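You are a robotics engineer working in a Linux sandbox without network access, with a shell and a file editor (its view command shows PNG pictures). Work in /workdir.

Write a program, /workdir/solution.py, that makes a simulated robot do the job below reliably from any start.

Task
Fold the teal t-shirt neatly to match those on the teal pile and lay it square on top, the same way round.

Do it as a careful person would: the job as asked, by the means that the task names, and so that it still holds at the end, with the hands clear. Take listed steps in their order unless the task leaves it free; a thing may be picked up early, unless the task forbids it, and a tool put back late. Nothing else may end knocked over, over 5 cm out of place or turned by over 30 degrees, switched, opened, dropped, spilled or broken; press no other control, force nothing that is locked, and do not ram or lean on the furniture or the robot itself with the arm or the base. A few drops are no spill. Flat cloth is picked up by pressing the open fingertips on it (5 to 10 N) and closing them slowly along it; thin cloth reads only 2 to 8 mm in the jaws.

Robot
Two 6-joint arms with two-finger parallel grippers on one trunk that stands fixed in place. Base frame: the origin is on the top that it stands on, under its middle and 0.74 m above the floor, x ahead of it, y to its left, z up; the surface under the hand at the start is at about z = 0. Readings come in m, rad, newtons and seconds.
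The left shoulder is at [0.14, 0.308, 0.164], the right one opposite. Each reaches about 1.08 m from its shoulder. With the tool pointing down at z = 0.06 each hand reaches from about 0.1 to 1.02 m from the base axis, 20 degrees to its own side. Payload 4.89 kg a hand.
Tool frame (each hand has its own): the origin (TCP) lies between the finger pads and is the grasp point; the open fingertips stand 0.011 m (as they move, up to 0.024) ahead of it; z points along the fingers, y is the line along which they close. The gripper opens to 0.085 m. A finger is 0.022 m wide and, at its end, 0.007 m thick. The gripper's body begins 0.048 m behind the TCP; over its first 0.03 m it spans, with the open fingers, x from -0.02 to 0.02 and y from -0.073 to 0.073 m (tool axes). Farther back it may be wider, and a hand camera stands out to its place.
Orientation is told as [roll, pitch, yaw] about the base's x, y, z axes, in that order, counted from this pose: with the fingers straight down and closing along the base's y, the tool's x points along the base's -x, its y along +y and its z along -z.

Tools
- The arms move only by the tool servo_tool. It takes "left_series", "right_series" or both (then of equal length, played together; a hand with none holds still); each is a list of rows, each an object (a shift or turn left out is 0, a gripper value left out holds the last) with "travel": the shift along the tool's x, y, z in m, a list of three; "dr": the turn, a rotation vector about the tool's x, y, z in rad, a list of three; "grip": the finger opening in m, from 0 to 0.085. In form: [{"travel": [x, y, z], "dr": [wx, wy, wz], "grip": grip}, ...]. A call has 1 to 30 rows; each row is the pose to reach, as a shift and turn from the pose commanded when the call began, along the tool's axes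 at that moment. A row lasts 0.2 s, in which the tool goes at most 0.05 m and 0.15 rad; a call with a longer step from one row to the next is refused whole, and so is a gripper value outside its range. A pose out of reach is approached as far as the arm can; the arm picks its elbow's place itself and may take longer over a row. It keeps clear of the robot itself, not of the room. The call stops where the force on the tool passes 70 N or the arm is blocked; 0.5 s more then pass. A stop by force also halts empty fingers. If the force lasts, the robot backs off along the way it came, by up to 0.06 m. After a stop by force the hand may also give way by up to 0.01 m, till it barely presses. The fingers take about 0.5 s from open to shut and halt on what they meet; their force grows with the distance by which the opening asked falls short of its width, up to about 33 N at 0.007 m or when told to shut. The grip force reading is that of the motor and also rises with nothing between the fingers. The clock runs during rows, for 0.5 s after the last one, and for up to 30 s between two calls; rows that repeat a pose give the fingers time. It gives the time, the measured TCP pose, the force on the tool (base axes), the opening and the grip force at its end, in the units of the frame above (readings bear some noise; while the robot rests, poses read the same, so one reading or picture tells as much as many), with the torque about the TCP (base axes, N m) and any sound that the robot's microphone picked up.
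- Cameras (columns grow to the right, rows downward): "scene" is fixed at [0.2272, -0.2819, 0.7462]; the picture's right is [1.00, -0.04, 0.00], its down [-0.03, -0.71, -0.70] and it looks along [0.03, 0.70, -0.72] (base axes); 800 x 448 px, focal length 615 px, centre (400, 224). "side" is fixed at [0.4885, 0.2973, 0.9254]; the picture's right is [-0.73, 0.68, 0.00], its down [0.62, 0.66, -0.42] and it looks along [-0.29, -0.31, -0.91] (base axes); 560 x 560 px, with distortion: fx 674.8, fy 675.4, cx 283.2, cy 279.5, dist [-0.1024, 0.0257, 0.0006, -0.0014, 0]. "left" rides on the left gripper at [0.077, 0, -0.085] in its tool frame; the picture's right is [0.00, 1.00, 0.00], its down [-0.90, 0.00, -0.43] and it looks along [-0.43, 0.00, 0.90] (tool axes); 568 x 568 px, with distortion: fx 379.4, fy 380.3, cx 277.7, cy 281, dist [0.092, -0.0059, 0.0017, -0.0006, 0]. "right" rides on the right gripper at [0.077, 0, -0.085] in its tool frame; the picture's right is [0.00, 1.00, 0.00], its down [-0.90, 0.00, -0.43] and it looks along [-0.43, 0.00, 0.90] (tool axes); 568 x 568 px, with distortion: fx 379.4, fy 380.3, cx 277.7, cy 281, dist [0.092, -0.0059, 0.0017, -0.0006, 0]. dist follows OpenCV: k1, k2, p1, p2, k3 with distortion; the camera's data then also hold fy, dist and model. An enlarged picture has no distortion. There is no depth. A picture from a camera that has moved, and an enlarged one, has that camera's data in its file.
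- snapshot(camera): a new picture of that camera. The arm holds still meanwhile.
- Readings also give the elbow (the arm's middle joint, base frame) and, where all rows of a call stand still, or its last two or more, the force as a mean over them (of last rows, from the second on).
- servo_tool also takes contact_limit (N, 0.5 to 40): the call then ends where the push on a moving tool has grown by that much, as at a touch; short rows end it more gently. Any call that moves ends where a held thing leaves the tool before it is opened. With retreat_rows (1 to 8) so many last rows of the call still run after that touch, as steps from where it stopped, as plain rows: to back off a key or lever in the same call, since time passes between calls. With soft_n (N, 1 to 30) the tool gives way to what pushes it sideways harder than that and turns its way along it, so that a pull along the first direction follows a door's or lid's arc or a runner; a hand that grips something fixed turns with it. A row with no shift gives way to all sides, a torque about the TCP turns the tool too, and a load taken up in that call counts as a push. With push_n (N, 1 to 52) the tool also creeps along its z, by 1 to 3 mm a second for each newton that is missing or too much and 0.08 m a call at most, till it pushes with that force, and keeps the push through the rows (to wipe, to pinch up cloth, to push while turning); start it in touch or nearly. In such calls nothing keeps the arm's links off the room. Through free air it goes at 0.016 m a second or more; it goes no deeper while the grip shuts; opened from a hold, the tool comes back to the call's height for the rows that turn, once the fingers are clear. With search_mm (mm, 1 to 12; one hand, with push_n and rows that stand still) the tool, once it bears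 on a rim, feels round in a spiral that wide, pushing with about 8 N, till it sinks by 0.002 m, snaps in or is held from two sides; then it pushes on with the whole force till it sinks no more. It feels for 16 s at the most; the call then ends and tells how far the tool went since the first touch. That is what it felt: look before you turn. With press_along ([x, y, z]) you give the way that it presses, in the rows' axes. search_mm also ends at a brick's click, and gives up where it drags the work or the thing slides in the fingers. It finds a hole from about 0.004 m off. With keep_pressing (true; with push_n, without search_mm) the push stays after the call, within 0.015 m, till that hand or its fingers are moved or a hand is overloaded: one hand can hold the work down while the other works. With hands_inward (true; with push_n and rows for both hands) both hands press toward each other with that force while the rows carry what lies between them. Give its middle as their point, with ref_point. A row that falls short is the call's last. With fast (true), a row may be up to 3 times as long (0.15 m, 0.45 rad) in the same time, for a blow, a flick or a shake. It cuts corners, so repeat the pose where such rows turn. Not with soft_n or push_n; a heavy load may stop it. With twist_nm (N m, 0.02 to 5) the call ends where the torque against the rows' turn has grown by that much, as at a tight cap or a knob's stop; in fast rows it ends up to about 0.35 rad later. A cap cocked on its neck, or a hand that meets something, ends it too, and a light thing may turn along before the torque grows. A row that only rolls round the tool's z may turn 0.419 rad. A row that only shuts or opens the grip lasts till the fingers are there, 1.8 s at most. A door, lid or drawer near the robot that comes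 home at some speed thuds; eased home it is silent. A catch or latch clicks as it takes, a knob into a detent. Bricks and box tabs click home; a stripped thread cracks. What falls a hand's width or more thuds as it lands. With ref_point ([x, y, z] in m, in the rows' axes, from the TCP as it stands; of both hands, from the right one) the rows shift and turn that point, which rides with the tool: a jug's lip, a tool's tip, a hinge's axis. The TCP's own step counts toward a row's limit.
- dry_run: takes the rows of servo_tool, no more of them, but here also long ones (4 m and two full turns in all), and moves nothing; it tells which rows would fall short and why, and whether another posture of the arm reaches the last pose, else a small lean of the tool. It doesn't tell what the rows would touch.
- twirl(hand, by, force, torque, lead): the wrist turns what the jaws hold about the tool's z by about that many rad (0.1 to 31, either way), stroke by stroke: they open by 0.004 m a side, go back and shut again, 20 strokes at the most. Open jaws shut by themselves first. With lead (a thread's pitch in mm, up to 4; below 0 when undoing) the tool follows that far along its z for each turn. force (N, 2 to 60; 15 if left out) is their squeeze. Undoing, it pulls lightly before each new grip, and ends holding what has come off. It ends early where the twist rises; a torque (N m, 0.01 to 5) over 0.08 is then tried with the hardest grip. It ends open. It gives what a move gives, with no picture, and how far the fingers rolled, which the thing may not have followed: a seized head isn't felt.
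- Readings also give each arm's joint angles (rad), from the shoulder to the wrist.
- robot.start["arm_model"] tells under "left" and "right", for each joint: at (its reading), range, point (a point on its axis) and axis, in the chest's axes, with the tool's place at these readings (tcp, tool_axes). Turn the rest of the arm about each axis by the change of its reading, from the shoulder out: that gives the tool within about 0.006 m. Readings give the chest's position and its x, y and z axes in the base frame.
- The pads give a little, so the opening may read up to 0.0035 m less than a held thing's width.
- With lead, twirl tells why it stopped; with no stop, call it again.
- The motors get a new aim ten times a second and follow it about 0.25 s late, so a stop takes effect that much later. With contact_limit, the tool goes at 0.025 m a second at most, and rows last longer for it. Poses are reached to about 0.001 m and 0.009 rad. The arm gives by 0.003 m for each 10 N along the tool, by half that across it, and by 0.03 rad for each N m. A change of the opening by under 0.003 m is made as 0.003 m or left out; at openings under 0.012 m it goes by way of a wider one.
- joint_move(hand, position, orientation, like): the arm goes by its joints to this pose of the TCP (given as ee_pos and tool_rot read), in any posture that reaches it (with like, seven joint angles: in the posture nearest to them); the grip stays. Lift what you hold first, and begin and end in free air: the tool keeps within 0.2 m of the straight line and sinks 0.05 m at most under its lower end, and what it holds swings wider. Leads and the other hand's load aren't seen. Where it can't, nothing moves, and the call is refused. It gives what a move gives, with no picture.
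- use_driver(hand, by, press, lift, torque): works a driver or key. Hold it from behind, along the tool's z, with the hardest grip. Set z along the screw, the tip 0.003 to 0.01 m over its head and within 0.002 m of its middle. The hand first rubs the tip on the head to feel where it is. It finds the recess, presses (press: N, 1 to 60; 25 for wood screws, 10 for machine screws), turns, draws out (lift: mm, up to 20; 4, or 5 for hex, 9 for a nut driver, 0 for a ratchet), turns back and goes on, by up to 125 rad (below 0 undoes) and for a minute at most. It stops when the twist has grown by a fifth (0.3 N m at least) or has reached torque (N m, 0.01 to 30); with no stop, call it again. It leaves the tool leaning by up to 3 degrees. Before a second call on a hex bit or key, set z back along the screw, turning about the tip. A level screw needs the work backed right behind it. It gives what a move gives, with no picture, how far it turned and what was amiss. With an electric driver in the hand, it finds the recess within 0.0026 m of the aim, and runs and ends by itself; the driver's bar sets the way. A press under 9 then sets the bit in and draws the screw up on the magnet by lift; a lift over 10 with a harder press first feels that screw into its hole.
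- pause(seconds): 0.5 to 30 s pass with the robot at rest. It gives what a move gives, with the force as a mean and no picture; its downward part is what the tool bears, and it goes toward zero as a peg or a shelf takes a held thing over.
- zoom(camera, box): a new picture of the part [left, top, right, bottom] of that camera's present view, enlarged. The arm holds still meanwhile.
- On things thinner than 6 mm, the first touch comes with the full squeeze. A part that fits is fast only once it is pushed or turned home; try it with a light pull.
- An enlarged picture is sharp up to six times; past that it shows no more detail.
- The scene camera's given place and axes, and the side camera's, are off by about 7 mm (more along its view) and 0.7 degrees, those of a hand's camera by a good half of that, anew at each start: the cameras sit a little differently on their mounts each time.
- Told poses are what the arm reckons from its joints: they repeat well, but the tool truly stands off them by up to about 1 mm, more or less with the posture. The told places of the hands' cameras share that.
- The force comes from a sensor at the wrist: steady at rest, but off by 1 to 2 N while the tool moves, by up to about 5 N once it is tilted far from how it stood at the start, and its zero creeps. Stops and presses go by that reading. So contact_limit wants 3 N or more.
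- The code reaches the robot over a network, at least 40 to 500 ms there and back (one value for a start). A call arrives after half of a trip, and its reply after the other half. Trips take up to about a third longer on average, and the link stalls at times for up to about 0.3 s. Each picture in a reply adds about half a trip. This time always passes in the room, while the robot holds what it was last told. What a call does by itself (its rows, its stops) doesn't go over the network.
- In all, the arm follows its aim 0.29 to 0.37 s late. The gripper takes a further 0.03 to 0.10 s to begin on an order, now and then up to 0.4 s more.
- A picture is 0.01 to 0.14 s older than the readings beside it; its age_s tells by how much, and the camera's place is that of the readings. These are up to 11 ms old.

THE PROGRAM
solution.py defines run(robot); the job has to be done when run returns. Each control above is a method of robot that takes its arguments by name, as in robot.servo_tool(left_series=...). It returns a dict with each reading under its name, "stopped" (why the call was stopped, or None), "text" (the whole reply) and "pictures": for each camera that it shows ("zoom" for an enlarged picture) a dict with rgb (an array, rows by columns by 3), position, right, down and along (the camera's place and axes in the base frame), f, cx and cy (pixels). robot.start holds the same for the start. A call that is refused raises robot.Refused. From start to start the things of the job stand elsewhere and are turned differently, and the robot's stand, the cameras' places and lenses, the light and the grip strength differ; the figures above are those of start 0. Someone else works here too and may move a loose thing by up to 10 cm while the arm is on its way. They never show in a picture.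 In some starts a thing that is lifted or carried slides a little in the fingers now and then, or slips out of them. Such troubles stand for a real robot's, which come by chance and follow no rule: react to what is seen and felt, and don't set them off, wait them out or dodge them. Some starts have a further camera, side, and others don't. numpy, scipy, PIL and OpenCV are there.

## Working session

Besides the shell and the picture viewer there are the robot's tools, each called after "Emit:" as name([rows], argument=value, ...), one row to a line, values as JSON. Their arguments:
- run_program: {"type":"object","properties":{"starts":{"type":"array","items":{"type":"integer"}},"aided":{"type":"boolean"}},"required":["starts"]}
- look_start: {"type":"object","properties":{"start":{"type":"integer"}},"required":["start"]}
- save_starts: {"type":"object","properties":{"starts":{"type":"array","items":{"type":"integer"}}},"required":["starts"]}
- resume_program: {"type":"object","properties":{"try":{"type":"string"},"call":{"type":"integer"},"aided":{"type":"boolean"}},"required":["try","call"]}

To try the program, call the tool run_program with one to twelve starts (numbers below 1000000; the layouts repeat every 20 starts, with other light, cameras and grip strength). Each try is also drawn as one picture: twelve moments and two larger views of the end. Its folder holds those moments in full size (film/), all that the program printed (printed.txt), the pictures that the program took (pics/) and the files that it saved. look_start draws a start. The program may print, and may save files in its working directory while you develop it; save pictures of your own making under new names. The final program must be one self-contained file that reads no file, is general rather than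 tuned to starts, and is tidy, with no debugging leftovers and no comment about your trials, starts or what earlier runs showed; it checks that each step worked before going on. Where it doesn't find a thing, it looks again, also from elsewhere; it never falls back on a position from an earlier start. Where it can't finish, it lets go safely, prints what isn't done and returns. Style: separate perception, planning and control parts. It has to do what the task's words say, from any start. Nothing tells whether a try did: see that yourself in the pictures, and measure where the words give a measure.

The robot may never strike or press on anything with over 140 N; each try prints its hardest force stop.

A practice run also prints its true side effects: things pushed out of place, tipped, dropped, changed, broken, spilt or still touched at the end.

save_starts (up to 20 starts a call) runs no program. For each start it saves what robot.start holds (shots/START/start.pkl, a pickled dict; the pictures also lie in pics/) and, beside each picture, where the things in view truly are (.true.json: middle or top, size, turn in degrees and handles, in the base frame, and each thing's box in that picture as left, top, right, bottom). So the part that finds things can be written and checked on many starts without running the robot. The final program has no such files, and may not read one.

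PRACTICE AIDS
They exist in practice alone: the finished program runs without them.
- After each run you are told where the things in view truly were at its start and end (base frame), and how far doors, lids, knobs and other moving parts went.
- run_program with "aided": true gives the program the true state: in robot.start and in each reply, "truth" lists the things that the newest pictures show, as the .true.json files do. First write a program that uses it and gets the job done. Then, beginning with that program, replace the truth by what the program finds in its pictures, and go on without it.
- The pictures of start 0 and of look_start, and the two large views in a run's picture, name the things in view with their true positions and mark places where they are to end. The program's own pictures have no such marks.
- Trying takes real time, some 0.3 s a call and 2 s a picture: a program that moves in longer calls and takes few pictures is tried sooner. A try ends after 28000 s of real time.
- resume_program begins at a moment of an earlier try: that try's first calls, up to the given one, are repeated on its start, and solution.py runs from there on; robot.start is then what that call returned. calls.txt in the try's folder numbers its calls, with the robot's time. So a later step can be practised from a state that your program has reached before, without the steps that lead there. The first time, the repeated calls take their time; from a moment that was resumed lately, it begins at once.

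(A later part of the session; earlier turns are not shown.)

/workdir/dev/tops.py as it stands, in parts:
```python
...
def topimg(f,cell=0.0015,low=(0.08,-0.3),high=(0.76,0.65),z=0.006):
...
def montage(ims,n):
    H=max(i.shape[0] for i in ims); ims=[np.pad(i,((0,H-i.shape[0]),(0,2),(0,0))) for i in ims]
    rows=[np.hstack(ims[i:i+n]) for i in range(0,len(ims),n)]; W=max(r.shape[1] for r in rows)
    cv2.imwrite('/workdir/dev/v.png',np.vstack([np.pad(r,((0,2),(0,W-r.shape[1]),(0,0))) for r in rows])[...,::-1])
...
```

View /workdir/runs/021_start3006/film.png

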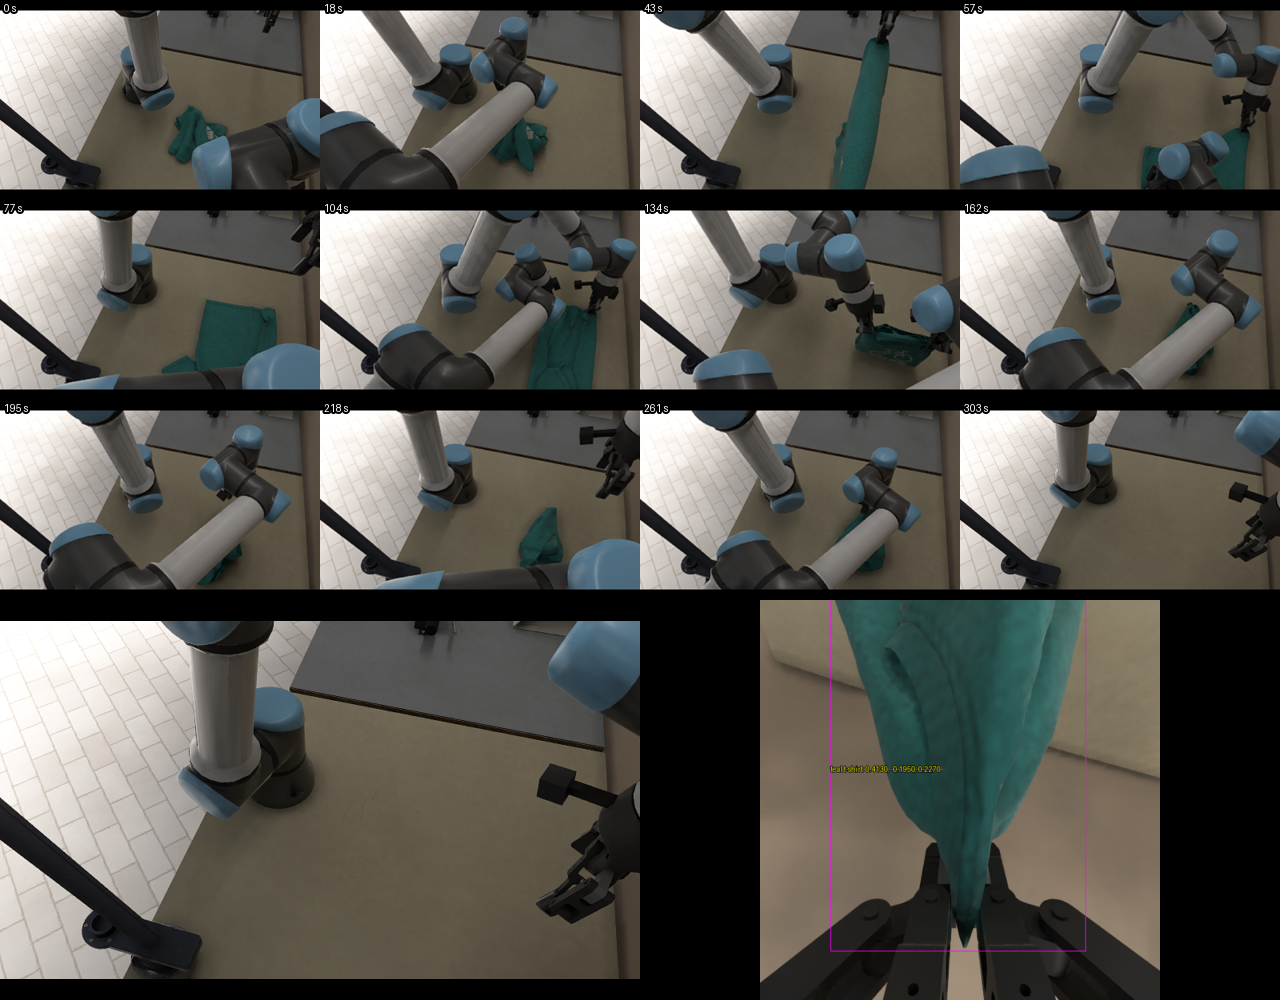

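View /workdir/runs/021_start3019/film.png

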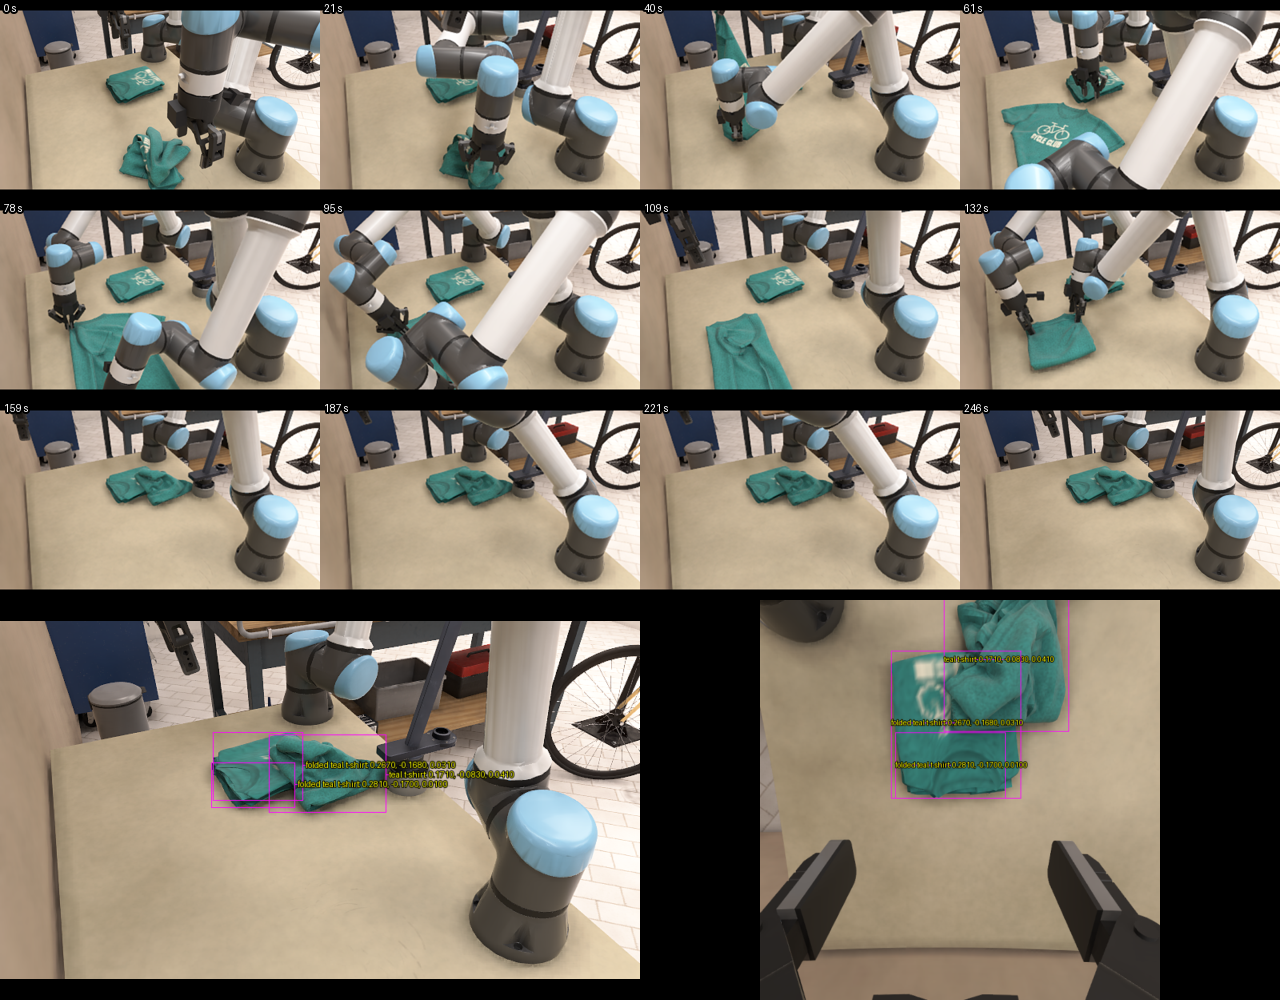

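```bash
cd /workdir; for k in 3002 3004 3007 3018; do echo == $k; grep -n -E "^  |STOP|!!|END|ABORT" runs/021_start$k/log.txt | grep -v -E "# pile|# bundle|offsets|force on the tool changed" | sed -n '/DROP/,$p' | cut -c1-130; done; cat dev/stages.py; cat dev/evalrun.py
```

```text
== 3002
32:  # DROP take_tail right row 24 of 29 [0.423, -0.189, 0.398, -0.18, -0.6, 0.467, 0.03]
37:  # SETBACK the right hand has no hold of the shirt
38:  plan put_down cost 12 margin 0.047 (0.35,(0.35,-0.38,0.6,0,-0.8,-1.0)) l0.0..-0.1 r-0.6..-0.6 cpu 7.2
49:  # side 1 False [0.277, 0.353, 0.835, 0.475]
50:  # side -1 False [0.325, 0.525, 0.827, 0.826]
51:  # sleeve [0.364, 0.126, -0.003, 0.573] -1
54:  plan hang cost 27 margin 0.043 (0.2,0,(0.5,0.47,0.55,0,-0.5,0)) r0.0..-0.6 cpu 11.6
61:  # tail [0.414, 0.124] 1.532 [0.808, 0.017, 0.015, 0.142] False
62:  plan hang_again cost 13 margin 0.023 (0.28,0.75) r-0.6..-0.6 cpu 12.2
65:  # tail [0.444, 0.168] 0.625 [0.794, 0.053, 0.025, 0.14] False
66:  plan hang_again cost 19 margin 0.039 (0.2,0.1) r-0.6..-0.6 cpu 12.7
69:  plan take_tail cost 12 margin 0.054 (0,) l0.0..0.0 r-0.6..-0.6 cpu 13.2
76:  # taut 0.511
77:  plan lay_diagonal cost 11 margin 0.025 () l-0.0..-0.1 r-0.6..-0.2 cpu 13.8
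80:  # sleeve [0.409, -0.024, -0.007, 0.583] 1
81:  plan put_down cost 14 margin 0.035 (0.35,(0.35,-0.45,0.45,0,0,0)) l-0.1..-0.1 cpu 15.4
84:  # SETBACK no sleeve lies open
90:  # side 1 False [0.317, 0.446, 0.863, 0.759]
91:  # side -1 False [0.288, 0.592, 0.84, 0.88]
92:  # sleeve [0.589, 0.191, -3.131, 0.555] 1
95:  plan hang cost 27 margin 0.040 (0.2,0,(0.5,0.47,0.55,0,-0.5,0)) r0.0..-0.6 cpu 19.3
102:  # tail [0.462, -0.004] 1.107 [0.92, 0.007, 0.008, 0.077] False
103:  plan hang_again cost 13 margin 0.023 (0.28,0.75) r-0.6..-0.6 cpu 20.0
106:  # tail [0.444, 0.066] 1.342 [0.954, 0.003, 0.008, 0.106] False
107:  plan hang_again cost 19 margin 0.039 (0.2,0.1) r-0.6..-0.6 cpu 20.7
110:  plan take_tail cost 12 margin 0.054 (0,) l0.0..0.0 r-0.6..-0.6 cpu 21.2
117:  # taut 0.412
118:  # SETBACK the hands do not hold opposite corners
119:  plan put_down cost 12 margin 0.048 (0.35,(0.35,-0.38,0.6,0,-0.8,-1.0)) l0.0..-0.1 r-0.6..-0.6 cpu 22.1
127:  # side 1 False [0.352, 0.812, 0.266, 0.818]
128:  # side -1 False [0.344, 0.719, 0.832, 0.642]
129:  # sleeve [0.554, 0.018, 2.933, 0.629] -1
132:  plan hang cost 27 margin 0.043 (0.2,0,(0.5,0.47,0.55,0,-0.5,0)) r0.0..-0.6 cpu 26.7
139:  # tail [0.416, 0.008] 1.31 [0.945, 0.046, 0.059, 0.045] False
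140:  plan hang_again cost 13 margin 0.023 (0.28,0.75) r-0.6..-0.6 cpu 27.4
143:  # tail [0.378, 0.054] 2.159 [0.873, 0.007, 0.07, 0.067] False
144:  plan hang_again cost 19 margin 0.039 (0.2,0.1) r-0.6..-0.6 cpu 28.0
147:  plan take_tail cost 12 margin 0.054 (0,) l0.0..0.0 r-0.6..-0.6 cpu 28.6
154:  # taut 0.506
155:  plan lay_diagonal cost 11 margin 0.024 () l0.0..-0.1 r-0.6..-0.2 cpu 29.3
158:  # sleeve [0.608, 0.281, -1.27, 0.705] -1
159:  plan put_down cost 14 margin 0.034 (0.35,(0.35,-0.45,0.45,0,0,0)) l-0.1..-0.1 cpu 30.6
162:  # SETBACK no sleeve lies open
168:  # side 1 False [0.245, 0.367, 0.242, 0.726]
169:  # side -1 False [0.284, 0.645, 0.542, 0.678]
170:  # sleeve [0.438, 0.275, -0.665, 0.486] -1
173:  plan hang cost 27 margin 0.043 (0.2,0,(0.5,0.47,0.55,0,-0.5,0)) r0.0..-0.6 cpu 34.9
180:  # tail [0.484, 0.104] 1.147 [0.835, -0.001, 0.022, 0.073] False
181:  plan hang_again cost 13 margin 0.023 (0.28,0.75) r-0.6..-0.6 cpu 35.6
184:  # tail [0.492, 0.178] 1.249 [0.78, 0.011, 0.013, 0.067] False
185:  plan hang_again cost 19 margin 0.039 (0.2,0.1) r-0.6..-0.6 cpu 36.3
188:  plan take_tail cost 12 margin 0.054 (0,) l0.0..0.0 r-0.6..-0.6 cpu 37.0
195:  # taut 0.541
196:  plan lay_diagonal cost 11 margin 0.028 () l0.0..-0.1 r-0.6..-0.2 cpu 37.6
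199:  # sleeve [0.43, 0.239, -0.758, 0.922] -1
200:  # SETBACK the sleeve is in the wrong hand
201:  plan open_hands cost 2 margin 0.034 () l-0.1..-0.1 cpu 38.1
208:  # side 1 False [0.411, 0.631, 0.682, 0.975]
209:  # side -1 True [0.75, 0.882, 0.98, 0.727]
210:  # SETBACK the arms have no room
211:ABORT too many setbacks
== 3004
44:  # DROP fold_far_side right row 20 of 47 [0.274, -0.045, 0.446, 0.0, 0.0, 1.571, 0.03]
51:  # SETBACK the right hand has no hold of the shirt
52:  plan put_down cost 13 margin 0.035 (0.35,(0.35,-0.45,0.45,0,0,0)) l-0.3..-0.1 r0.0..0.0 cpu 9.1
63:  # side 1 False [0.334, 0.69, 0.895, 0.581]
64:  # side -1 False [0.272, 0.712, 0.655, 0.682]
65:  # sleeve [0.544, 0.231, -2.652, 0.573] 1
68:  plan hang cost 27 margin 0.043 (0.2,0,(0.5,0.47,0.55,0,-0.5,0)) r0.0..-0.6 cpu 13.9
75:  # tail [0.44, 0.084] 1.571 [0.697, -0.011, 0.05, 0.161] False
76:  plan hang_again cost 13 margin 0.023 (0.28,0.75) r-0.6..-0.6 cpu 14.7
79:  # tail [0.43, 0.146] 1.571 [0.641, 0.006, 0.018, 0.143] False
80:  plan hang_again cost 19 margin 0.039 (0.2,0.1) r-0.6..-0.6 cpu 15.3
83:  plan take_tail cost 12 margin 0.054 (0,) l0.0..0.0 r-0.6..-0.6 cpu 15.8
90:  # taut 0.484
91:  plan lay_diagonal cost 11 margin 0.024 () l-0.0..-0.1 r-0.6..-0.2 cpu 16.4
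94:  # sleeve [0.482, 0.172, -0.803, 0.634] -1
95:  plan put_down cost 14 margin 0.033 (0.35,(0.35,-0.45,0.45,0,0,0)) l-0.1..-0.1 cpu 17.7
98:  # SETBACK no sleeve lies open
104:  # side 1 False [0.295, 0.542, 0.669, 0.278]
105:  # side -1 False [0.296, 0.588, 0.519, 0.476]
106:  # sleeve [0.385, -0.011, 0.223, 0.549] 1
109:  plan hang cost 30 margin 0.043 (0.2,0,(0.5,0.47,0.55,0,-0.5,0)) r0.0..-0.6 cpu 22.0
116:  # tail [0.432, 0.07] 1.914 [0.952, 0.034, 0.009, 0.035] False
117:  plan hang_again cost 13 margin 0.023 (0.28,0.75) r-0.6..-0.6 cpu 22.8
120:  # tail [0.406, 0.13] 2.118 [0.924, 0.036, 0.01, 0.037] False
121:  plan hang_again cost 19 margin 0.039 (0.2,0.1) r-0.6..-0.6 cpu 23.5
124:  plan take_tail cost 12 margin 0.054 (0,) l0.0..0.0 r-0.6..-0.6 cpu 24.0
131:  # taut 0.497
132:  plan lay_diagonal cost 11 margin 0.028 () l0.0..-0.1 r-0.6..-0.2 cpu 24.6
135:  # sleeve [0.543, -0.091, 0.944, 0.635] 1
136:  plan put_down cost 14 margin 0.033 (0.35,(0.35,-0.45,0.45,0,0,0)) l-0.1..-0.1 cpu 26.1
139:  # SETBACK no sleeve lies open
145:  # side 1 False [0.358, 0.729, 0.706, 0.301]
146:  # side -1 False [0.347, 0.832, 0.662, 0.726]
147:  # sleeve [0.551, 0.011, 2.962, 0.644] -1
150:  plan hang cost 27 margin 0.043 (0.2,0,(0.5,0.47,0.55,0,-0.5,0)) r0.0..-0.6 cpu 30.4
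157:  # tail [0.382, 0.068] 1.571 [0.726, 0.033, 0.003, 0.32] False
158:  plan hang_again cost 13 margin 0.023 (0.28,0.75) r-0.6..-0.6 cpu 31.2
161:  # tail [0.402, 0.12] 1.571 [0.647, 0.048, 0.033, 0.149] False
162:  plan hang_again cost 19 margin 0.039 (0.2,0.1) r-0.6..-0.6 cpu 31.7
165:  plan take_tail cost 12 margin 0.054 (0,) l0.0..0.0 r-0.6..-0.6 cpu 32.2
172:  # taut 0.502
173:  plan lay_diagonal cost 11 margin 0.029 () l0.0..-0.1 r-0.6..-0.2 cpu 32.8
176:  # sleeve [0.508, 0.175, -0.905, 0.649] -1
177:  plan put_down cost 14 margin 0.033 (0.35,(0.35,-0.45,0.45,0,0,0)) l-0.1..-0.1 cpu 34.2
180:  # SETBACK no sleeve lies open
186:  # side 1 False [0.313, 0.654, 0.672, 0.731]
187:  # side -1 False [0.31, 0.559, 0.686, 0.615]
188:  # sleeve [0.578, 0.013, 3.102, 0.573] -1
191:  plan hang cost 30 margin 0.043 (0.2,0,(0.5,0.47,0.55,0,-0.5,0)) r0.0..-0.6 cpu 39.0
198:  # tail [0.38, 0.004] 1.976 [0.737, 0.03, 0.077, 0.133] False
199:  plan hang_again cost 13 margin 0.023 (0.28,0.75) r-0.6..-0.6 cpu 39.7
202:  # tail [0.386, 0.066] 2.034 [0.952, 0.066, 0.006, 0.04] True
203:  plan take_tail cost 12 margin 0.054 (0,) l0.0..0.0 r-0.6..-0.6 cpu 40.3
210:  # taut 0.435
211:  # SETBACK the hands do not hold opposite corners
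212:  plan put_down cost 12 margin 0.048 (0.35,(0.35,-0.38,0.6,0,-0.8,-1.0)) l0.0..-0.1 r-0.6..-0.6 cpu 41.4
220:  # side 1 False [0.329, 0.748, 0.927, 0.244]
221:  # side -1 False [0.345, 0.601, 0.646, 0.738]
222:  # sleeve [0.512, 0.208, -2.584, 0.578] 1
225:  plan hang cost 27 margin 0.043 (0.2,0,(0.5,0.47,0.55,0,-0.5,0)) r0.0..-0.6 cpu 46.2
232:  # tail [0.444, 0.052] 1.383 [0.666, 0.167, 0.054, 0.081] False
233:  plan hang_again cost 13 margin 0.023 (0.28,0.75) r-0.6..-0.6 cpu 46.9
236:  # tail [0.454, 0.108] 1.476 [0.675, 0.019, 0.011, 0.128] False
237:  plan hang_again cost 19 margin 0.039 (0.2,0.1) r-0.6..-0.6 cpu 47.6
240:  plan take_tail cost 12 margin 0.054 (0,) l0.0..0.0 r-0.6..-0.6 cpu 48.2
247:  # taut 0.466
248:  plan lay_diagonal cost 11 margin 0.024 () l0.0..-0.1 r-0.6..-0.2 cpu 48.8
251:  # sleeve [0.646, 0.118, -2.822, 0.603] 1
252:  plan put_down cost 14 margin 0.033 (0.35,(0.35,-0.45,0.45,0,0,0)) l-0.1..-0.1 cpu 50.2
255:  # SETBACK no sleeve lies open
256:ABORT too many setbacks
== 3007
44:  # DROP fold_far_side left row 36 of 63 [0.284, 0.323, 0.515, 0.0, -0.1, 1.573, 0.03]
51:  # SETBACK the left hand has no hold of the shirt
52:  plan put_down cost 13 margin 0.025 (0.35,(0.5,0.47,0.55,0,-0.5,0)) l-0.2..-0.2 r0.0..-0.1 cpu 9.4
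63:  # side 1 False [0.322, 0.729, 0.609, 0.262]
64:  # side -1 False [0.364, 0.665, 0.876, 0.397]
65:  # sleeve [0.41, 0.243, -0.306, 0.651] -1
68:  plan hang cost 28 margin 0.042 (0.2,0,(0.5,0.47,0.55,0,-0.5,0)) r0.0..-0.6 cpu 14.5
75:  # tail [0.456, -0.006] 1.041 [0.864, 0.051, 0.039, 0.107] False
76:  plan hang_again cost 13 margin 0.022 (0.28,0.75) r-0.6..-0.6 cpu 15.3
79:  # tail [0.48, 0.066] 1.12 [0.857, 0.034, 0.021, 0.165] False
80:  plan hang_again cost 19 margin 0.039 (0.2,0.1) r-0.6..-0.6 cpu 15.9
83:  plan take_tail cost 12 margin 0.054 (0,) l0.0..0.0 r-0.6..-0.6 cpu 16.4
90:  # taut 0.492
91:  plan lay_diagonal cost 11 margin 0.029 () l0.0..-0.1 r-0.6..-0.2 cpu 17.1
94:  # sleeve [0.625, 0.276, -1.325, 0.654] -1
95:  plan put_down cost 14 margin 0.035 (0.35,(0.35,-0.45,0.45,0,0,0)) l-0.1..-0.1 cpu 18.5
98:  # SETBACK no sleeve lies open
104:  # side 1 False [0.295, 0.573, 0.625, 0.636]
105:  # side -1 False [0.373, 0.784, 0.604, 0.643]
106:  # sleeve [0.425, 0.24, -0.413, 0.666] -1
109:  plan hang cost 30 margin 0.042 (0.2,0,(0.5,0.47,0.55,0,-0.5,0)) r0.0..-0.6 cpu 22.9
116:  # tail [0.53, 0.004] 0.862 [0.952, 0.073, 0.001, 0.039] True
117:  plan take_tail cost 12 margin 0.054 (0,) l0.0..0.0 r-0.6..-0.6 cpu 23.6
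123:  # taut 0.518
124:  plan lay_diagonal cost 11 margin 0.028 () l0.0..-0.1 r-0.6..-0.2 cpu 24.2
127:  # sleeve [0.407, 0.186, -0.639, 0.842] -1
128:  # SETBACK the sleeve is in the wrong hand
129:  plan open_hands cost 2 margin 0.034 () l-0.1..-0.1 cpu 24.7
139:  # side 1 False [0.354, 0.835, 0.564, 0.739]
140:  # side -1 False [0.663, 0.871, 0.952, 0.732]
141:  # sleeve [0.409, 0.187, -0.64, 0.845] -1
142:  plan hang cost 34 margin 0.045 (0.12,0,(0.5,0.47,0.55,0,-0.5,0)) r0.0..-0.6 cpu 29.4
149:  # tail [0.426, 0.002] 1.826 [0.819, 0.04, -0.003, 0.202] False
150:  plan hang_again cost 13 margin 0.022 (0.28,0.75) r-0.6..-0.6 cpu 30.1
153:  # tail [0.452, 0.166] 1.283 [0.914, 0.014, 0.023, 0.145] False
154:  plan hang_again cost 19 margin 0.039 (0.2,0.1) r-0.6..-0.6 cpu 30.7
157:  plan take_tail cost 12 margin 0.054 (0,) l0.0..0.0 r-0.6..-0.6 cpu 31.2
164:  # taut 0.533
165:  plan lay_diagonal cost 11 margin 0.023 () l0.0..-0.1 r-0.6..-0.2 cpu 31.8
168:  # sleeve [0.447, -0.036, 0.638, 0.832] 1
169:  plan fold_far_side cost 27 margin 0.025 (0.055,0.1,0) l-0.1..0.0 r0.0..0.0 cpu 32.3
176:     !! STOP stopped in row 12 (right hand): the held thing left the tool; the commanded pose is now the measured one
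178:  # SETBACK stopped in row 12 (right hand): the held thing left the tool; the commanded pose is now the measured one
179:  plan put_down cost 12 margin 0.063 (0.35,(0.35,-0.45,0.45,0,0,0)) l-0.1..-0.1 r0.0..0.0 cpu 33.4
187:  # side 1 False [0.27, 0.733, 0.698, 0.343]
188:  # side -1 False [0.291, 0.703, 0.205, 0.664]
189:  # sleeve [0.449, 0.294, -0.646, 0.503] -1
192:  plan hang cost 30 margin 0.042 (0.2,0,(0.5,0.47,0.55,0,-0.5,0)) r0.0..-0.6 cpu 38.4
199:  # tail [0.486, -0.038] 0.983 [0.875, 0.046, 0.035, 0.147] False
200:  plan hang_again cost 13 margin 0.022 (0.28,0.75) r-0.6..-0.6 cpu 39.2
203:  # tail [0.492, 0.036] 1.052 [0.901, 0.038, 0.027, 0.115] False
204:  plan hang_again cost 19 margin 0.039 (0.2,0.1) r-0.6..-0.6 cpu 39.8
207:  plan take_tail cost 12 margin 0.050 (0,) l0.0..0.0 r-0.6..-0.6 cpu 40.4
214:  # taut 0.475
215:  plan lay_diagonal cost 11 margin 0.024 () l0.0..-0.1 r-0.6..-0.2 cpu 41.0
218:  # sleeve [0.621, 0.258, -1.456, 0.603] -1
219:  plan put_down cost 14 margin 0.035 (0.35,(0.35,-0.45,0.45,0,0,0)) l-0.1..-0.1 cpu 42.6
222:  # SETBACK no sleeve lies open
228:  # side 1 False [0.306, 0.85, 0.756, 0.347]
229:  # side -1 False [0.297, 0.577, 0.699, 0.613]
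230:  # sleeve [0.51, 0.271, -2.556, 0.527] 1
233:  plan hang cost 30 margin 0.042 (0.2,0,(0.5,0.47,0.55,0,-0.5,0)) r0.0..-0.6 cpu 47.2
240:  # tail [0.384, 0.082] 2.301 [0.916, 0.015, 0.076, 0.041] False
241:  plan hang_again cost 13 margin 0.022 (0.28,0.75) r-0.6..-0.6 cpu 47.9
244:  # tail [0.506, 0.152] 0.996 [0.685, 0.019, 0.01, 0.075] False
245:  plan hang_again cost 19 margin 0.039 (0.2,0.1) r-0.6..-0.6 cpu 48.5
248:  plan take_tail cost 12 margin 0.054 (0,) l0.0..0.0 r-0.6..-0.6 cpu 49.0
255:  # taut 0.556
256:  plan lay_diagonal cost 11 margin 0.024 () l0.0..-0.1 r-0.6..-0.2 cpu 49.6
259:  # sleeve [0.427, 0.247, -0.673, 0.94] -1
260:  # SETBACK the sleeve is in the wrong hand
261:ABORT too many setbacks
== 3018
73:  # DROP fold_hem left row 9 of 18 [0.586, 0.177, 0.202, 0.188, 0.0, -0.048, 0.03]
80:  # SETBACK the left hand has no hold of the shirt
81:  plan open_hands cost 2 margin 0.024 () l0.0..0.0 r-0.5..-0.5 cpu 18.1
88:  # side 1 False [0.354, 0.215, 0.224, 0.85]
89:  # side -1 False [0.322, 0.311, 0.686, 0.856]
90:  # sleeve [0.578, 0.181, -2.666, 0.566] 1
93:  plan hang cost 27 margin 0.043 (0.2,0,(0.5,0.47,0.55,0,-0.5,0)) r0.0..-0.6 cpu 22.6
100:  # tail [0.506, -0.076] 1.136 [0.892, 0.054, -0.0, 0.067] False
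101:  plan hang_again cost 13 margin 0.023 (0.28,0.75) r-0.6..-0.6 cpu 23.4
104:  # tail [0.486, 0.014] 1.474 [0.892, 0.032, 0.038, 0.094] False
105:  plan hang_again cost 19 margin 0.039 (0.2,0.1) r-0.6..-0.6 cpu 24.0
108:  plan take_tail cost 12 margin 0.036 (0,) l0.0..0.0 r-0.6..-0.6 cpu 24.5
115:  # taut 0.426
116:  # SETBACK the hands do not hold opposite corners
117:  plan put_down cost 12 margin 0.047 (0.35,(0.35,-0.38,0.6,0,-0.8,-1.0)) l0.0..-0.1 r-0.6..-0.6 cpu 25.4
125:  # side 1 False [0.317, 0.752, 0.276, 0.79]
126:  # side -1 False [0.319, 0.585, 0.74, 0.568]
127:  # sleeve [0.561, -0.03, 3.09, 0.527] -1
130:  plan hang cost 30 margin 0.043 (0.2,0,(0.5,0.47,0.55,0,-0.5,0)) r0.0..-0.6 cpu 29.7
137:  # tail [0.394, 0.096] 1.277 [0.948, 0.025, 0.005, 0.067] False
138:  plan hang_again cost 13 margin 0.023 (0.28,0.75) r-0.6..-0.6 cpu 30.4
141:  # tail [0.36, 0.15] 1.721 [0.949, 0.039, 0.013, 0.044] False
142:  plan hang_again cost 19 margin 0.039 (0.2,0.1) r-0.6..-0.6 cpu 31.0
145:  plan take_tail cost 12 margin 0.054 (0,) l0.0..0.0 r-0.6..-0.6 cpu 31.6
152:  # taut 0.547
153:  plan lay_diagonal cost 11 margin 0.029 () l0.0..-0.1 r-0.6..-0.2 cpu 32.2
156:  # sleeve [0.415, -0.084, 0.751, 0.942] 1
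157:  plan fold_far_side cost 27 margin 0.025 (0.055,0.1,0) l-0.1..0.0 r0.0..0.0 cpu 32.8
171:  # side 1 True [0.783, 0.947, 0.888, 0.968]
172:  # side -1 True [0.521, 0.591, 0.955, 0.837]
173:  # crease [0.003, 0.009, 0.007, 0.022, 0.033] True [0.61, -0.127, 1.531, 1.0]
174:  plan fold_near_side cost 14 margin 0.025 (0.45,1,0) l0.2..0.0 r0.0..0.0 cpu 35.6
186:  plan fold_hem cost 36 margin 0.022 (0,0.45,-1,0,0) l0.0..0.0 r-0.5..-0.5 cpu 42.9
199:  plan lay_on_pile cost 30 margin 0.028 (0,(0.4,0.45),1,0.2) l-0.3..-0.3 r0.2..0.2 cpu 43.8
211:  plan pat cost 32 margin 0.016 ('right',0,1) cpu 45.6
219:  plan pat cost 30 margin 0.016 ('right',0,1) cpu 47.1
228:  plan withdraw cost 3 margin 0.068 () cpu 47.8
230:END stage 4 t 370.0 setbacks 2
"""stages.py rundirs: diag, half, strip, packet from above"""
import sys,glob; sys.path[:0]=['/workdir/dev','/workdir/dev/src']
from tops import *
ims=[]
for r in sys.argv[1:]:
    for t,lo,hi in(('diag',(0.2,-0.26),(0.72,0.46)),('shirt1',(0.2,-0.18),(0.72,0.5)),('shirt2',(0.2,-0.18),(0.72,0.5)),('shirt3',(0.2,-0.18),(0.72,0.28))):
        f=sorted(glob.glob(f'{r}/*{t}.pkl'))
        if f: ims.append(topimg(f[-1],0.0016,lo,hi))
montage(ims,4)
"""evalrun.py N rundirs: end state in the true pile's frame; works from the saved pictures alone"""
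import sys,pickle,cv2,numpy as np,re,os,glob,json
sys.path[:0]=['/workdir/dev','/workdir/dev/src']
from shapes import *
from tops import montage
PILES={0:(0.231,-0.193,-65),1:(0.285,-0.275,-70),2:(0.359,-0.25,-118),3:(0.276,-0.252,-80),4:(0.31,-0.231,-91),5:(0.302,-0.407,-94),6:(0.297,-0.156,-64),7:(0.317,-0.326,-72),8:(0.222,-0.179,-100),9:(0.318,-0.351,-117),10:(0.216,-0.146,-84),11:(0.292,-0.238,-99),12:(0.341,-0.41,-104),13:(0.281,-0.236,-66),14:(0.304,-0.284,-109),15:(0.185,-0.202,-68),16:(0.285,-0.274,-64),17:(0.22,-0.141,-107),18:(0.422,-0.403,-62),19:(0.267,-0.168,-83)}
WALL=lambda k:0.634 if k%20 in(3,5,10,12,16) else 0.684 if k%20 in(0,1,8,11,13) else 0.734
def pic(f): return {**json.load(open(f[:-3]+'json')),'rgb':cv2.imread(f)[...,::-1].copy()}
def offsets(r):
    c=r+'/offsets.pk'
    if not os.path.exists(c):
        fs=[f for f in sorted(glob.glob(r+'/pics/*.png')) if re.search('left|right',f)][:8]
        pickle.dump(camera_offsets([(re.search('left|right',f)[0],pic(f)) for f in fs],WALL(int(r.split('start')[1]))),open(c,'wb'))
    return pickle.load(open(c,'rb'))
def img(r,z=0.058,c=0.0009):
    k=int(r.split('start')[1]); x,y,a=PILES[k%20]; P=Placement((x,y),np.radians(a-90)); pk=sorted(glob.glob(r+'/*piled.pkl')); T=None
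    if pk:
        d=pickle.load(open(pk[-1],'rb')); v=View(d['pic'],d['offset']); T=[s for s in d['truth'] or [] if s['name']=='teal t-shirt']
    else: v=View(pic(sorted(glob.glob(r+'/pics/*right.png'))[-1]),offsets(r)[RIGHT])
    u,dd=np.meshgrid(np.arange(-.15,.15,c),np.arange(-.165,.165,c))
    px=v.project(np.dstack([P.world(np.stack([u,dd],-1)),np.full_like(u,z)])).astype(np.float32)
    im=cv2.remap(v.rgb,px[...,0],px[...,1],cv2.INTER_CUBIC); I=lambda p:(int((p[0]+.15)/c),int((p[1]+.165)/c))
    cv2.rectangle(im,I((-.1075,-.122)),I((.1075,.122)),(255,255,0),1)
    cv2.putText(im,r.split('/')[-1].replace('start','s'),(3,14),0,0.45,(255,0,0),1)
    B=[b for b in teal_blobs(v,z) if b.inside([P.origin])>0]
    if B:
        q=P.local(B[0].contour); box,size=B[0].hull().box(P.angle)
        out=np.round(1000*(np.r_[-q.min(0),q.max(0)]-[.1075,.122]*2)).astype(int)
        print(r[5:],'size',np.round(1000*np.ptp(q,axis=0)).astype(int),'out L,collar,R,fold',out,'turn %.0f'%np.degrees(wrap(box.angle-P.angle)),'fill %.2f'%B[0].box(P.angle)[0].score,end=' ')
        if T:
            s=T[0]; q=P.local(np.array(s['corners'])[:,:2]); own=P.local(np.array(s['own_corners'][:2]+[s['neck']])[:,:2])
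            print('| true',np.round(1000*(np.r_[-q.min(0),q.max(0)]-[.1075,.122]*2)).astype(int),'neck',np.round(1000*own[2]).astype(int),'hem',np.round(1000*(own[:2,1]-own[2,1])).astype(int),'z',s['top_z'],end='')
            for p in q: cv2.circle(im,I(p),3,(255,0,0),1)
        print()
    return im
if __name__=='__main__': montage([img(f) for f in sys.argv[2:]],int(sys.argv[1]))
```

```bash
cd /workdir; cat dev/tops.py; cat > dev/seq.py <<'EOF'
"""seq.py N tags dirs: pictures with these tags in order"""
import sys,glob; sys.path[:0]=['/workdir/dev','/workdir/dev/src']
from tops import *
ims=[]
for r in sys.argv[3:]:
    for f in sorted(glob.glob(r+'/*.pkl')):
        if f.split('_')[-1][:-4] in sys.argv[2].split(','): ims.append(topimg(f,0.0026,(0.1,-0.28),(0.74,0.62)))
montage(ims,int(sys.argv[1]))
EOF
python dev/seq.py 5 diag,shirt0 runs/021_start3002 runs/021_start3004
```

```text
"""top-down montage: tops.py N scale files...  (x up, y left)"""
import sys,pickle,cv2,numpy as np
sys.path.insert(0,'/workdir/dev/src')
from vision import *
def topimg(f,cell=0.0015,low=(0.08,-0.3),high=(0.76,0.65),z=0.006):
    d=pickle.load(open(f,'rb')); t=TopMap(View(d['pic'],d.get('offset',np.zeros(6))),z,low,high,cell); im=t.rgb.copy()
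    for x in np.arange(-0.1,0.9,0.1):
        for y in np.arange(-0.8,0.9,0.1):
            i=t.index((x,y)); cv2.drawMarker(im,(int(i[1]),int(i[0])),(255,255,0) if abs(y)>0.01 else (255,0,255),cv2.MARKER_CROSS,5)
    for s in d['truth'] or []:
        if s['name']=='teal t-shirt':
            for c in s['own_corners']+[s['neck']]:
                i=t.index(c[:2]); cv2.circle(im,(int(i[1]),int(i[0])),3,(255,0,0),1)
    im=np.ascontiguousarray(im[::-1,::-1]); cv2.putText(im,f.replace('runs/','').replace('start','s').replace('.pkl',''),(3,14),0,0.45,(255,0,0),1)
    return im
def montage(ims,n):
    H=max(i.shape[0] for i in ims); ims=[np.pad(i,((0,H-i.shape[0]),(0,2),(0,0))) for i in ims]
    rows=[np.hstack(ims[i:i+n]) for i in range(0,len(ims),n)]; W=max(r.shape[1] for r in rows)
    cv2.imwrite('/workdir/dev/v.png',np.vstack([np.pad(r,((0,2),(0,W-r.shape[1]),(0,0))) for r in rows])[...,::-1])
if __name__=='__main__':
    montage([topimg(f,float(sys.argv[2])/1000) for f in sys.argv[3:]],int(sys.argv[1]))
```

View /workdir/dev/v.png

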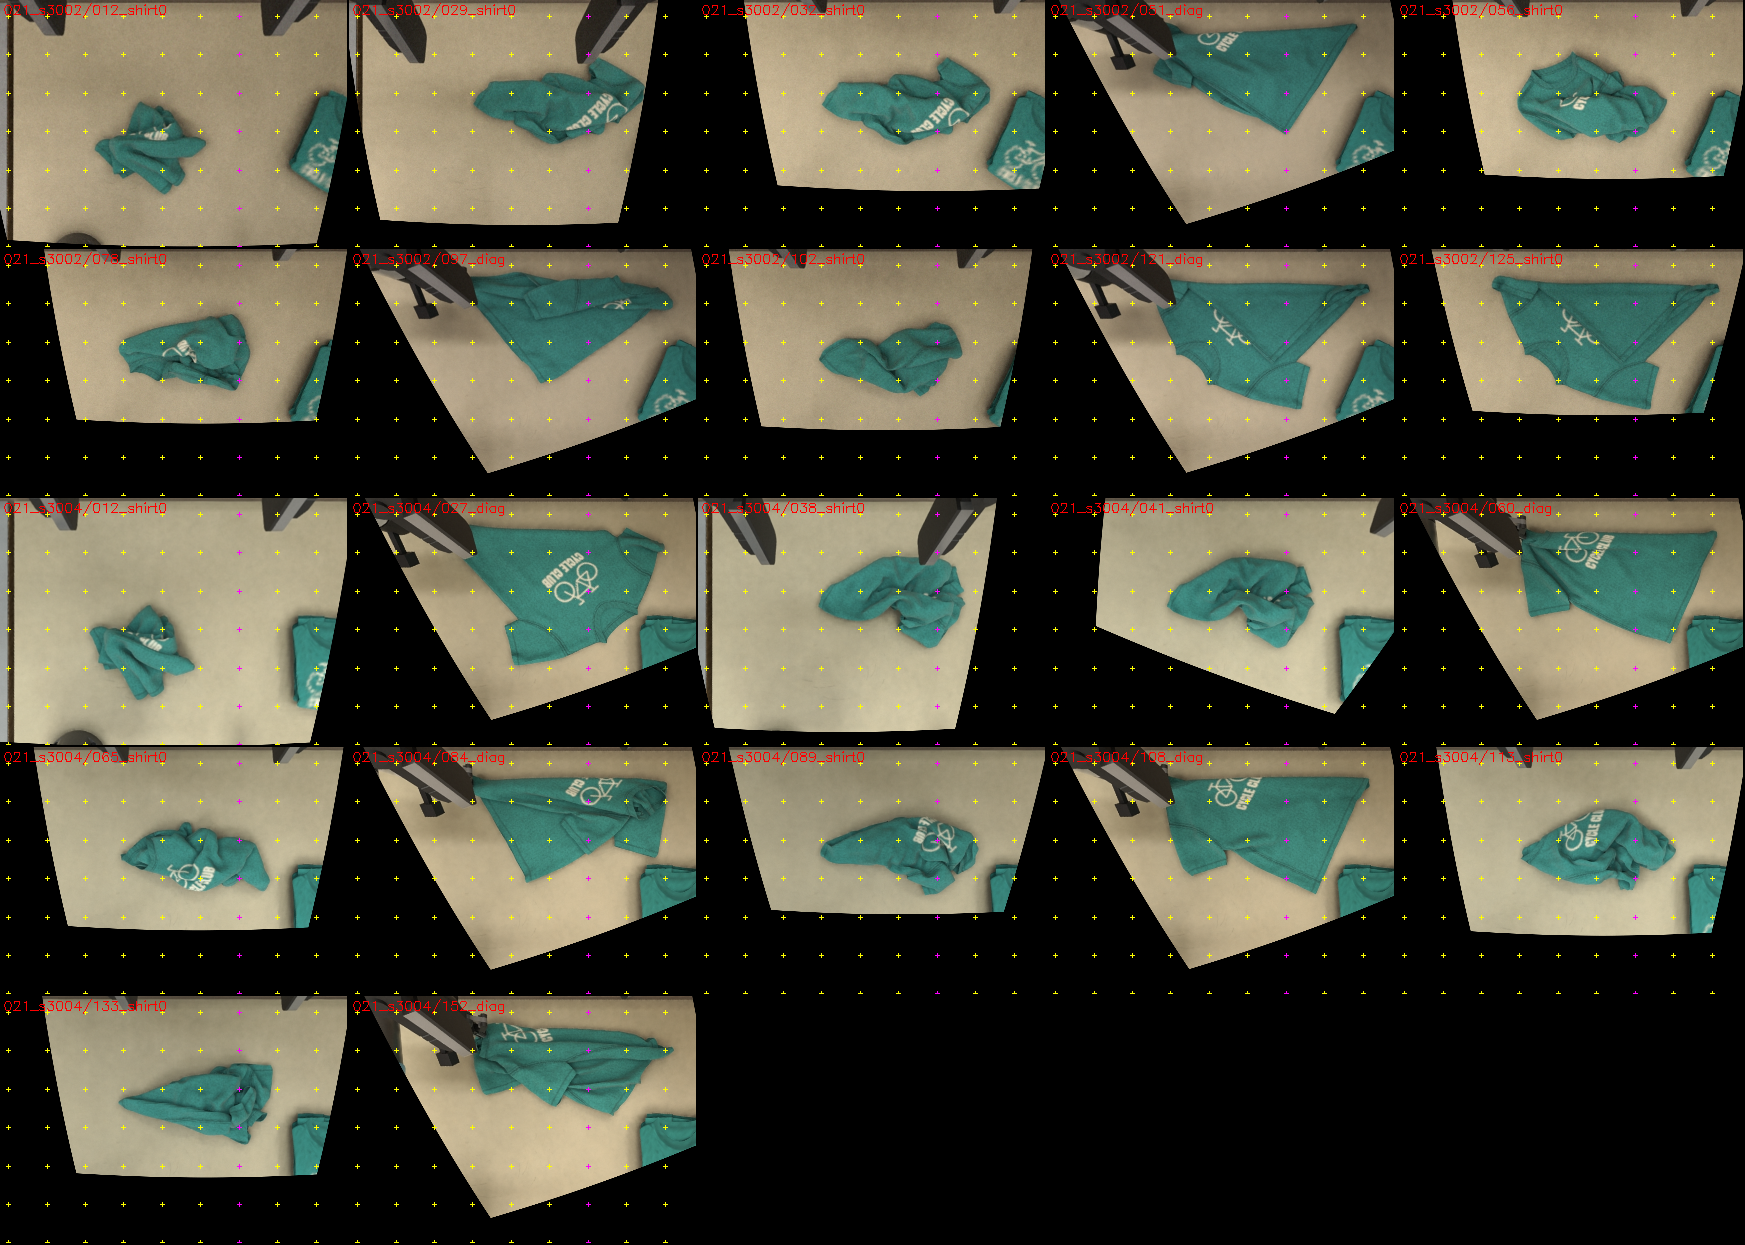

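```bash
cd /workdir; python dev/evalrun.py 4 runs/021_start30{00,01,11,13,14,18,09}; grep -h "# piled" runs/021_start30{00,01,11,13,14,18,09}/log.txt; for k in 3014 3009 3013; do echo == $k; grep -n -E "^  |STOP|!!|END|ABORT" runs/021_start$k/log.txt | grep -v -E "# pile |offsets|force on the tool changed" | sed -n '/DROP/,$p' | cut -c1-130; done
```

```text
021_start3000 size [221 241] out L,collar,R,fold [ 1 -5  5  2] turn -3 fill 0.90 
021_start3001 size [213 236] out L,collar,R,fold [ 0 -5 -2 -3] turn -2 fill 0.92 
021_start3011 size [213 235] out L,collar,R,fold [ -1 -10  -1   0] turn -0 fill 0.90 
021_start3013 size [214 229] out L,collar,R,fold [-4 -7  3 -9] turn 3 fill 0.94 
021_start3014 size [234 232] out L,collar,R,fold [ 16   5   4 -17] turn -2 fill 0.92 
021_start3018 size [212 236] out L,collar,R,fold [-6 -6  3 -2] turn -1 fill 0.90 
021_start3009 size [223 243] out L,collar,R,fold [13 -8 -5  8] turn -10 fill 0.86 
  # piled True 0.01 0.9829999804496765
  # piled True 0.003 0.9810000061988831
  # piled True 0.004 0.9789999723434448
  # piled True 0.006 0.984000027179718
  # piled True 0.017 0.9800000190734863
  # piled True 0.006 0.9779999852180481
  # piled True 0.005 0.9959999918937683
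== 3014
61:  # DROP fold_near_side left row 7 of 14 [0.391, 0.314, 0.075, -0.129, 0.0, -1.62, 0.03]
67:  # SETBACK the left hand has no hold of the shirt
68:  plan open_hands cost 2 margin 0.026 () l0.0..0.0 r0.0..0.0 cpu 10.4
74:  # bundle stage 2 [0.511, 0.111, 1.579, 0.872] [0.238, 0.48] True False ink 0.0
75:  plan fold_hem cost 23 margin 0.026 (0,0.45,-1,0,0) l0.0..0.0 r-0.3..-0.3 cpu 11.3
87:  # bundle stage 3 [0.507, -0.0, 1.52, 0.903] [0.242, 0.252] False True ink 0.0
88:  plan lay_on_pile cost 38 margin 0.023 (0,(0.4,0.45),1,0.4) l-0.5..-0.5 r-0.1..-0.1 cpu 22.7
100:  plan pat cost 35 margin 0.016 ('left',0,1) cpu 24.4
108:  plan pat cost 30 margin 0.016 ('left',0,1) cpu 25.3
116:  # piled True 0.017 0.9800000190734863
117:  plan withdraw cost 3 margin 0.076 () cpu 25.8
119:END stage 4 t 166.0 setbacks 1
== 3009
89:  # DROP lay_on_pile right row 27 of 37 [0.209, -0.381, 0.238, -0.406, -0.1, -2.058, 0.03]
98:  # SETBACK the right hand has no hold of the shirt
100:  plan open_hands cost 5 margin 0.015 () l-0.5..-0.5 r-0.1..-0.1 cpu 30.1
123:  # piled True 0.005 0.9959999918937683
124:  plan withdraw cost 3 margin 0.070 () cpu 32.7
126:END stage 3 t 156.3 setbacks 1
== 3013
65:  # DROP fold_near_side right row 8 of 14 [0.378, 0.007, 0.152, 0.107, 0.0, 1.606, 0.03]
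71:  # SETBACK the right hand has no hold of the shirt
72:  plan open_hands cost 2 margin 0.026 () l0.0..0.0 r0.0..0.0 cpu 13.4
81:  # bundle stage 2 [0.475, 0.135, 1.485, 0.737] [0.334, 0.476] False False ink 0.0
82:  # side 1 False [0.483, 0.578, 0.969, 0.819]
83:  # side -1 False [0.51, 0.843, 0.557, 0.962]
84:  # sleeve [0.6, 0.084, 2.812, 0.634] -1
87:  plan hang cost 32 margin 0.021 (0.2,0,(0.5,0.47,0.55,0,-0.5,0)) r-0.1..-0.6 cpu 18.1
93:  # SETBACK the right hand has no hold of the shirt
94:  plan open_hands cost 2 margin 0.074 () r-0.6..-0.6 cpu 18.3
100:  # bundle stage 0 [0.48, 0.112, 1.289, 0.652] [0.355, 0.425] False False ink 0.0
101:  # side 1 True [0.418, 0.921, 0.878, 0.759]
102:  # side -1 False [0.351, 0.838, 0.789, 0.346]
106:  plan fold_far_side cost 48 margin 0.018 (0.055,0.3,0,0) l0.0..0.0 r0.2..0.0 cpu 25.4
112:  # mismatch 0.212
123:  # bundle stage 1 [0.463, 0.146, 1.544, 0.764] [0.368, 0.483] False False ink 0.003
124:  # side 1 True [0.719, 0.94, 0.967, 0.934]
125:  # side -1 True [0.521, 0.582, 0.942, 0.964]
129:  plan fold_far_side cost 48 margin 0.018 (0.055,0.3,0,1) l0.3..0.0 r0.0..0.0 cpu 32.6
145:  # bundle stage 1 [0.454, 0.129, 1.587, 0.78] [0.363, 0.486] False False ink 0.0
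146:  # side 1 True [0.761, 0.881, 0.958, 0.969]
147:  # side -1 True [0.523, 0.773, 0.956, 0.947]
148:  # crease [0.008, 0.007, 0.02, 0.008, 0.014] True [0.615, -0.088, 1.609, 1.0]
151:  plan fold_near_side cost 30 margin 0.019 (0.25,1,0) l0.4..0.0 r0.0..0.0 cpu 34.8
162:  # bundle stage 2 [0.504, 0.131, 1.622, 0.923] [0.209, 0.485] True False ink 0.0
165:  plan fold_hem cost 58 margin 0.013 (0,0.45,-1,0,0) l0.2..0.0 r-0.4..-0.5 cpu 43.1
177:  # bundle stage 3 [0.507, 0.018, 1.593, 0.909] [0.213, 0.252] False True ink 0.0
181:  plan lay_on_pile cost 51 margin 0.015 (0,(0.4,0.45),1,0.4) l-0.4..-0.4 r-0.1..-0.1 cpu 54.5
193:  plan pat cost 32 margin 0.016 ('right',0,1) cpu 56.2
201:  plan pat cost 34 margin 0.016 ('right',1,1) cpu 57.6
209:  # piled True 0.006 0.984000027179718
210:  plan withdraw cost 3 margin 0.061 () cpu 58.1
212:END stage 4 t 328.1 setbacks 2
```

View /workdir/dev/v.png

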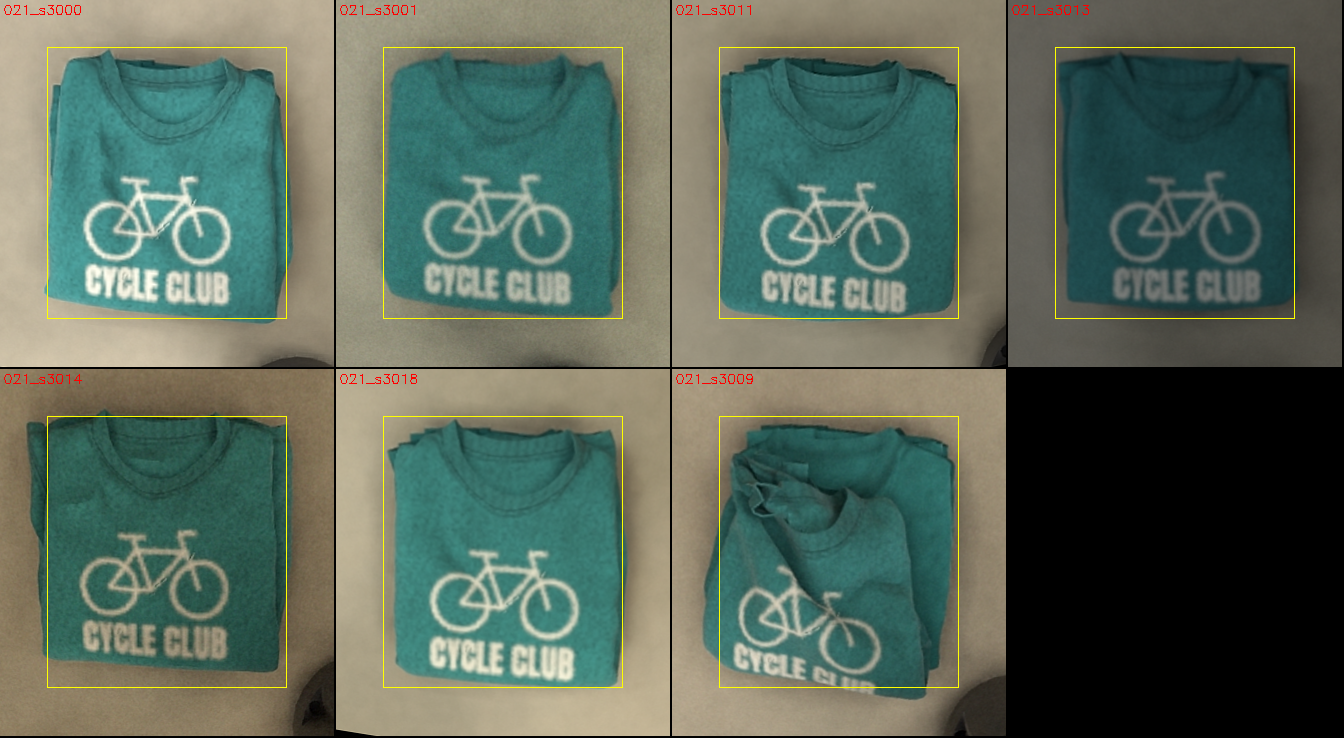

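```bash
cd /workdir; cat > dev/seq2.py <<'EOF'
import sys,glob; sys.path[:0]=['/workdir/dev','/workdir/dev/src']
from tops import *
ims=[]
for r in sys.argv[1:]:
    fs=sorted(glob.glob(r+'/*.pkl')); tags=[f.split('_')[-1][:-4] for f in fs]
    for i,(f,t) in enumerate(zip(fs,tags)):
        if t=='tail' and (i+1==len(fs) or tags[i+1]!='tail'): ims.append(topimg(f,0.0016,(0.25,-0.15),(0.65,0.27)))
        if t=='diag': ims.append(topimg(f,0.0021,(0.2,-0.28),(0.725,0.42)))
montage(ims,6)
EOF
python dev/seq2.py runs/021_start3002 runs/021_start3004 runs/021_start3007 runs/021_start3018
```

```text
(no output)
```

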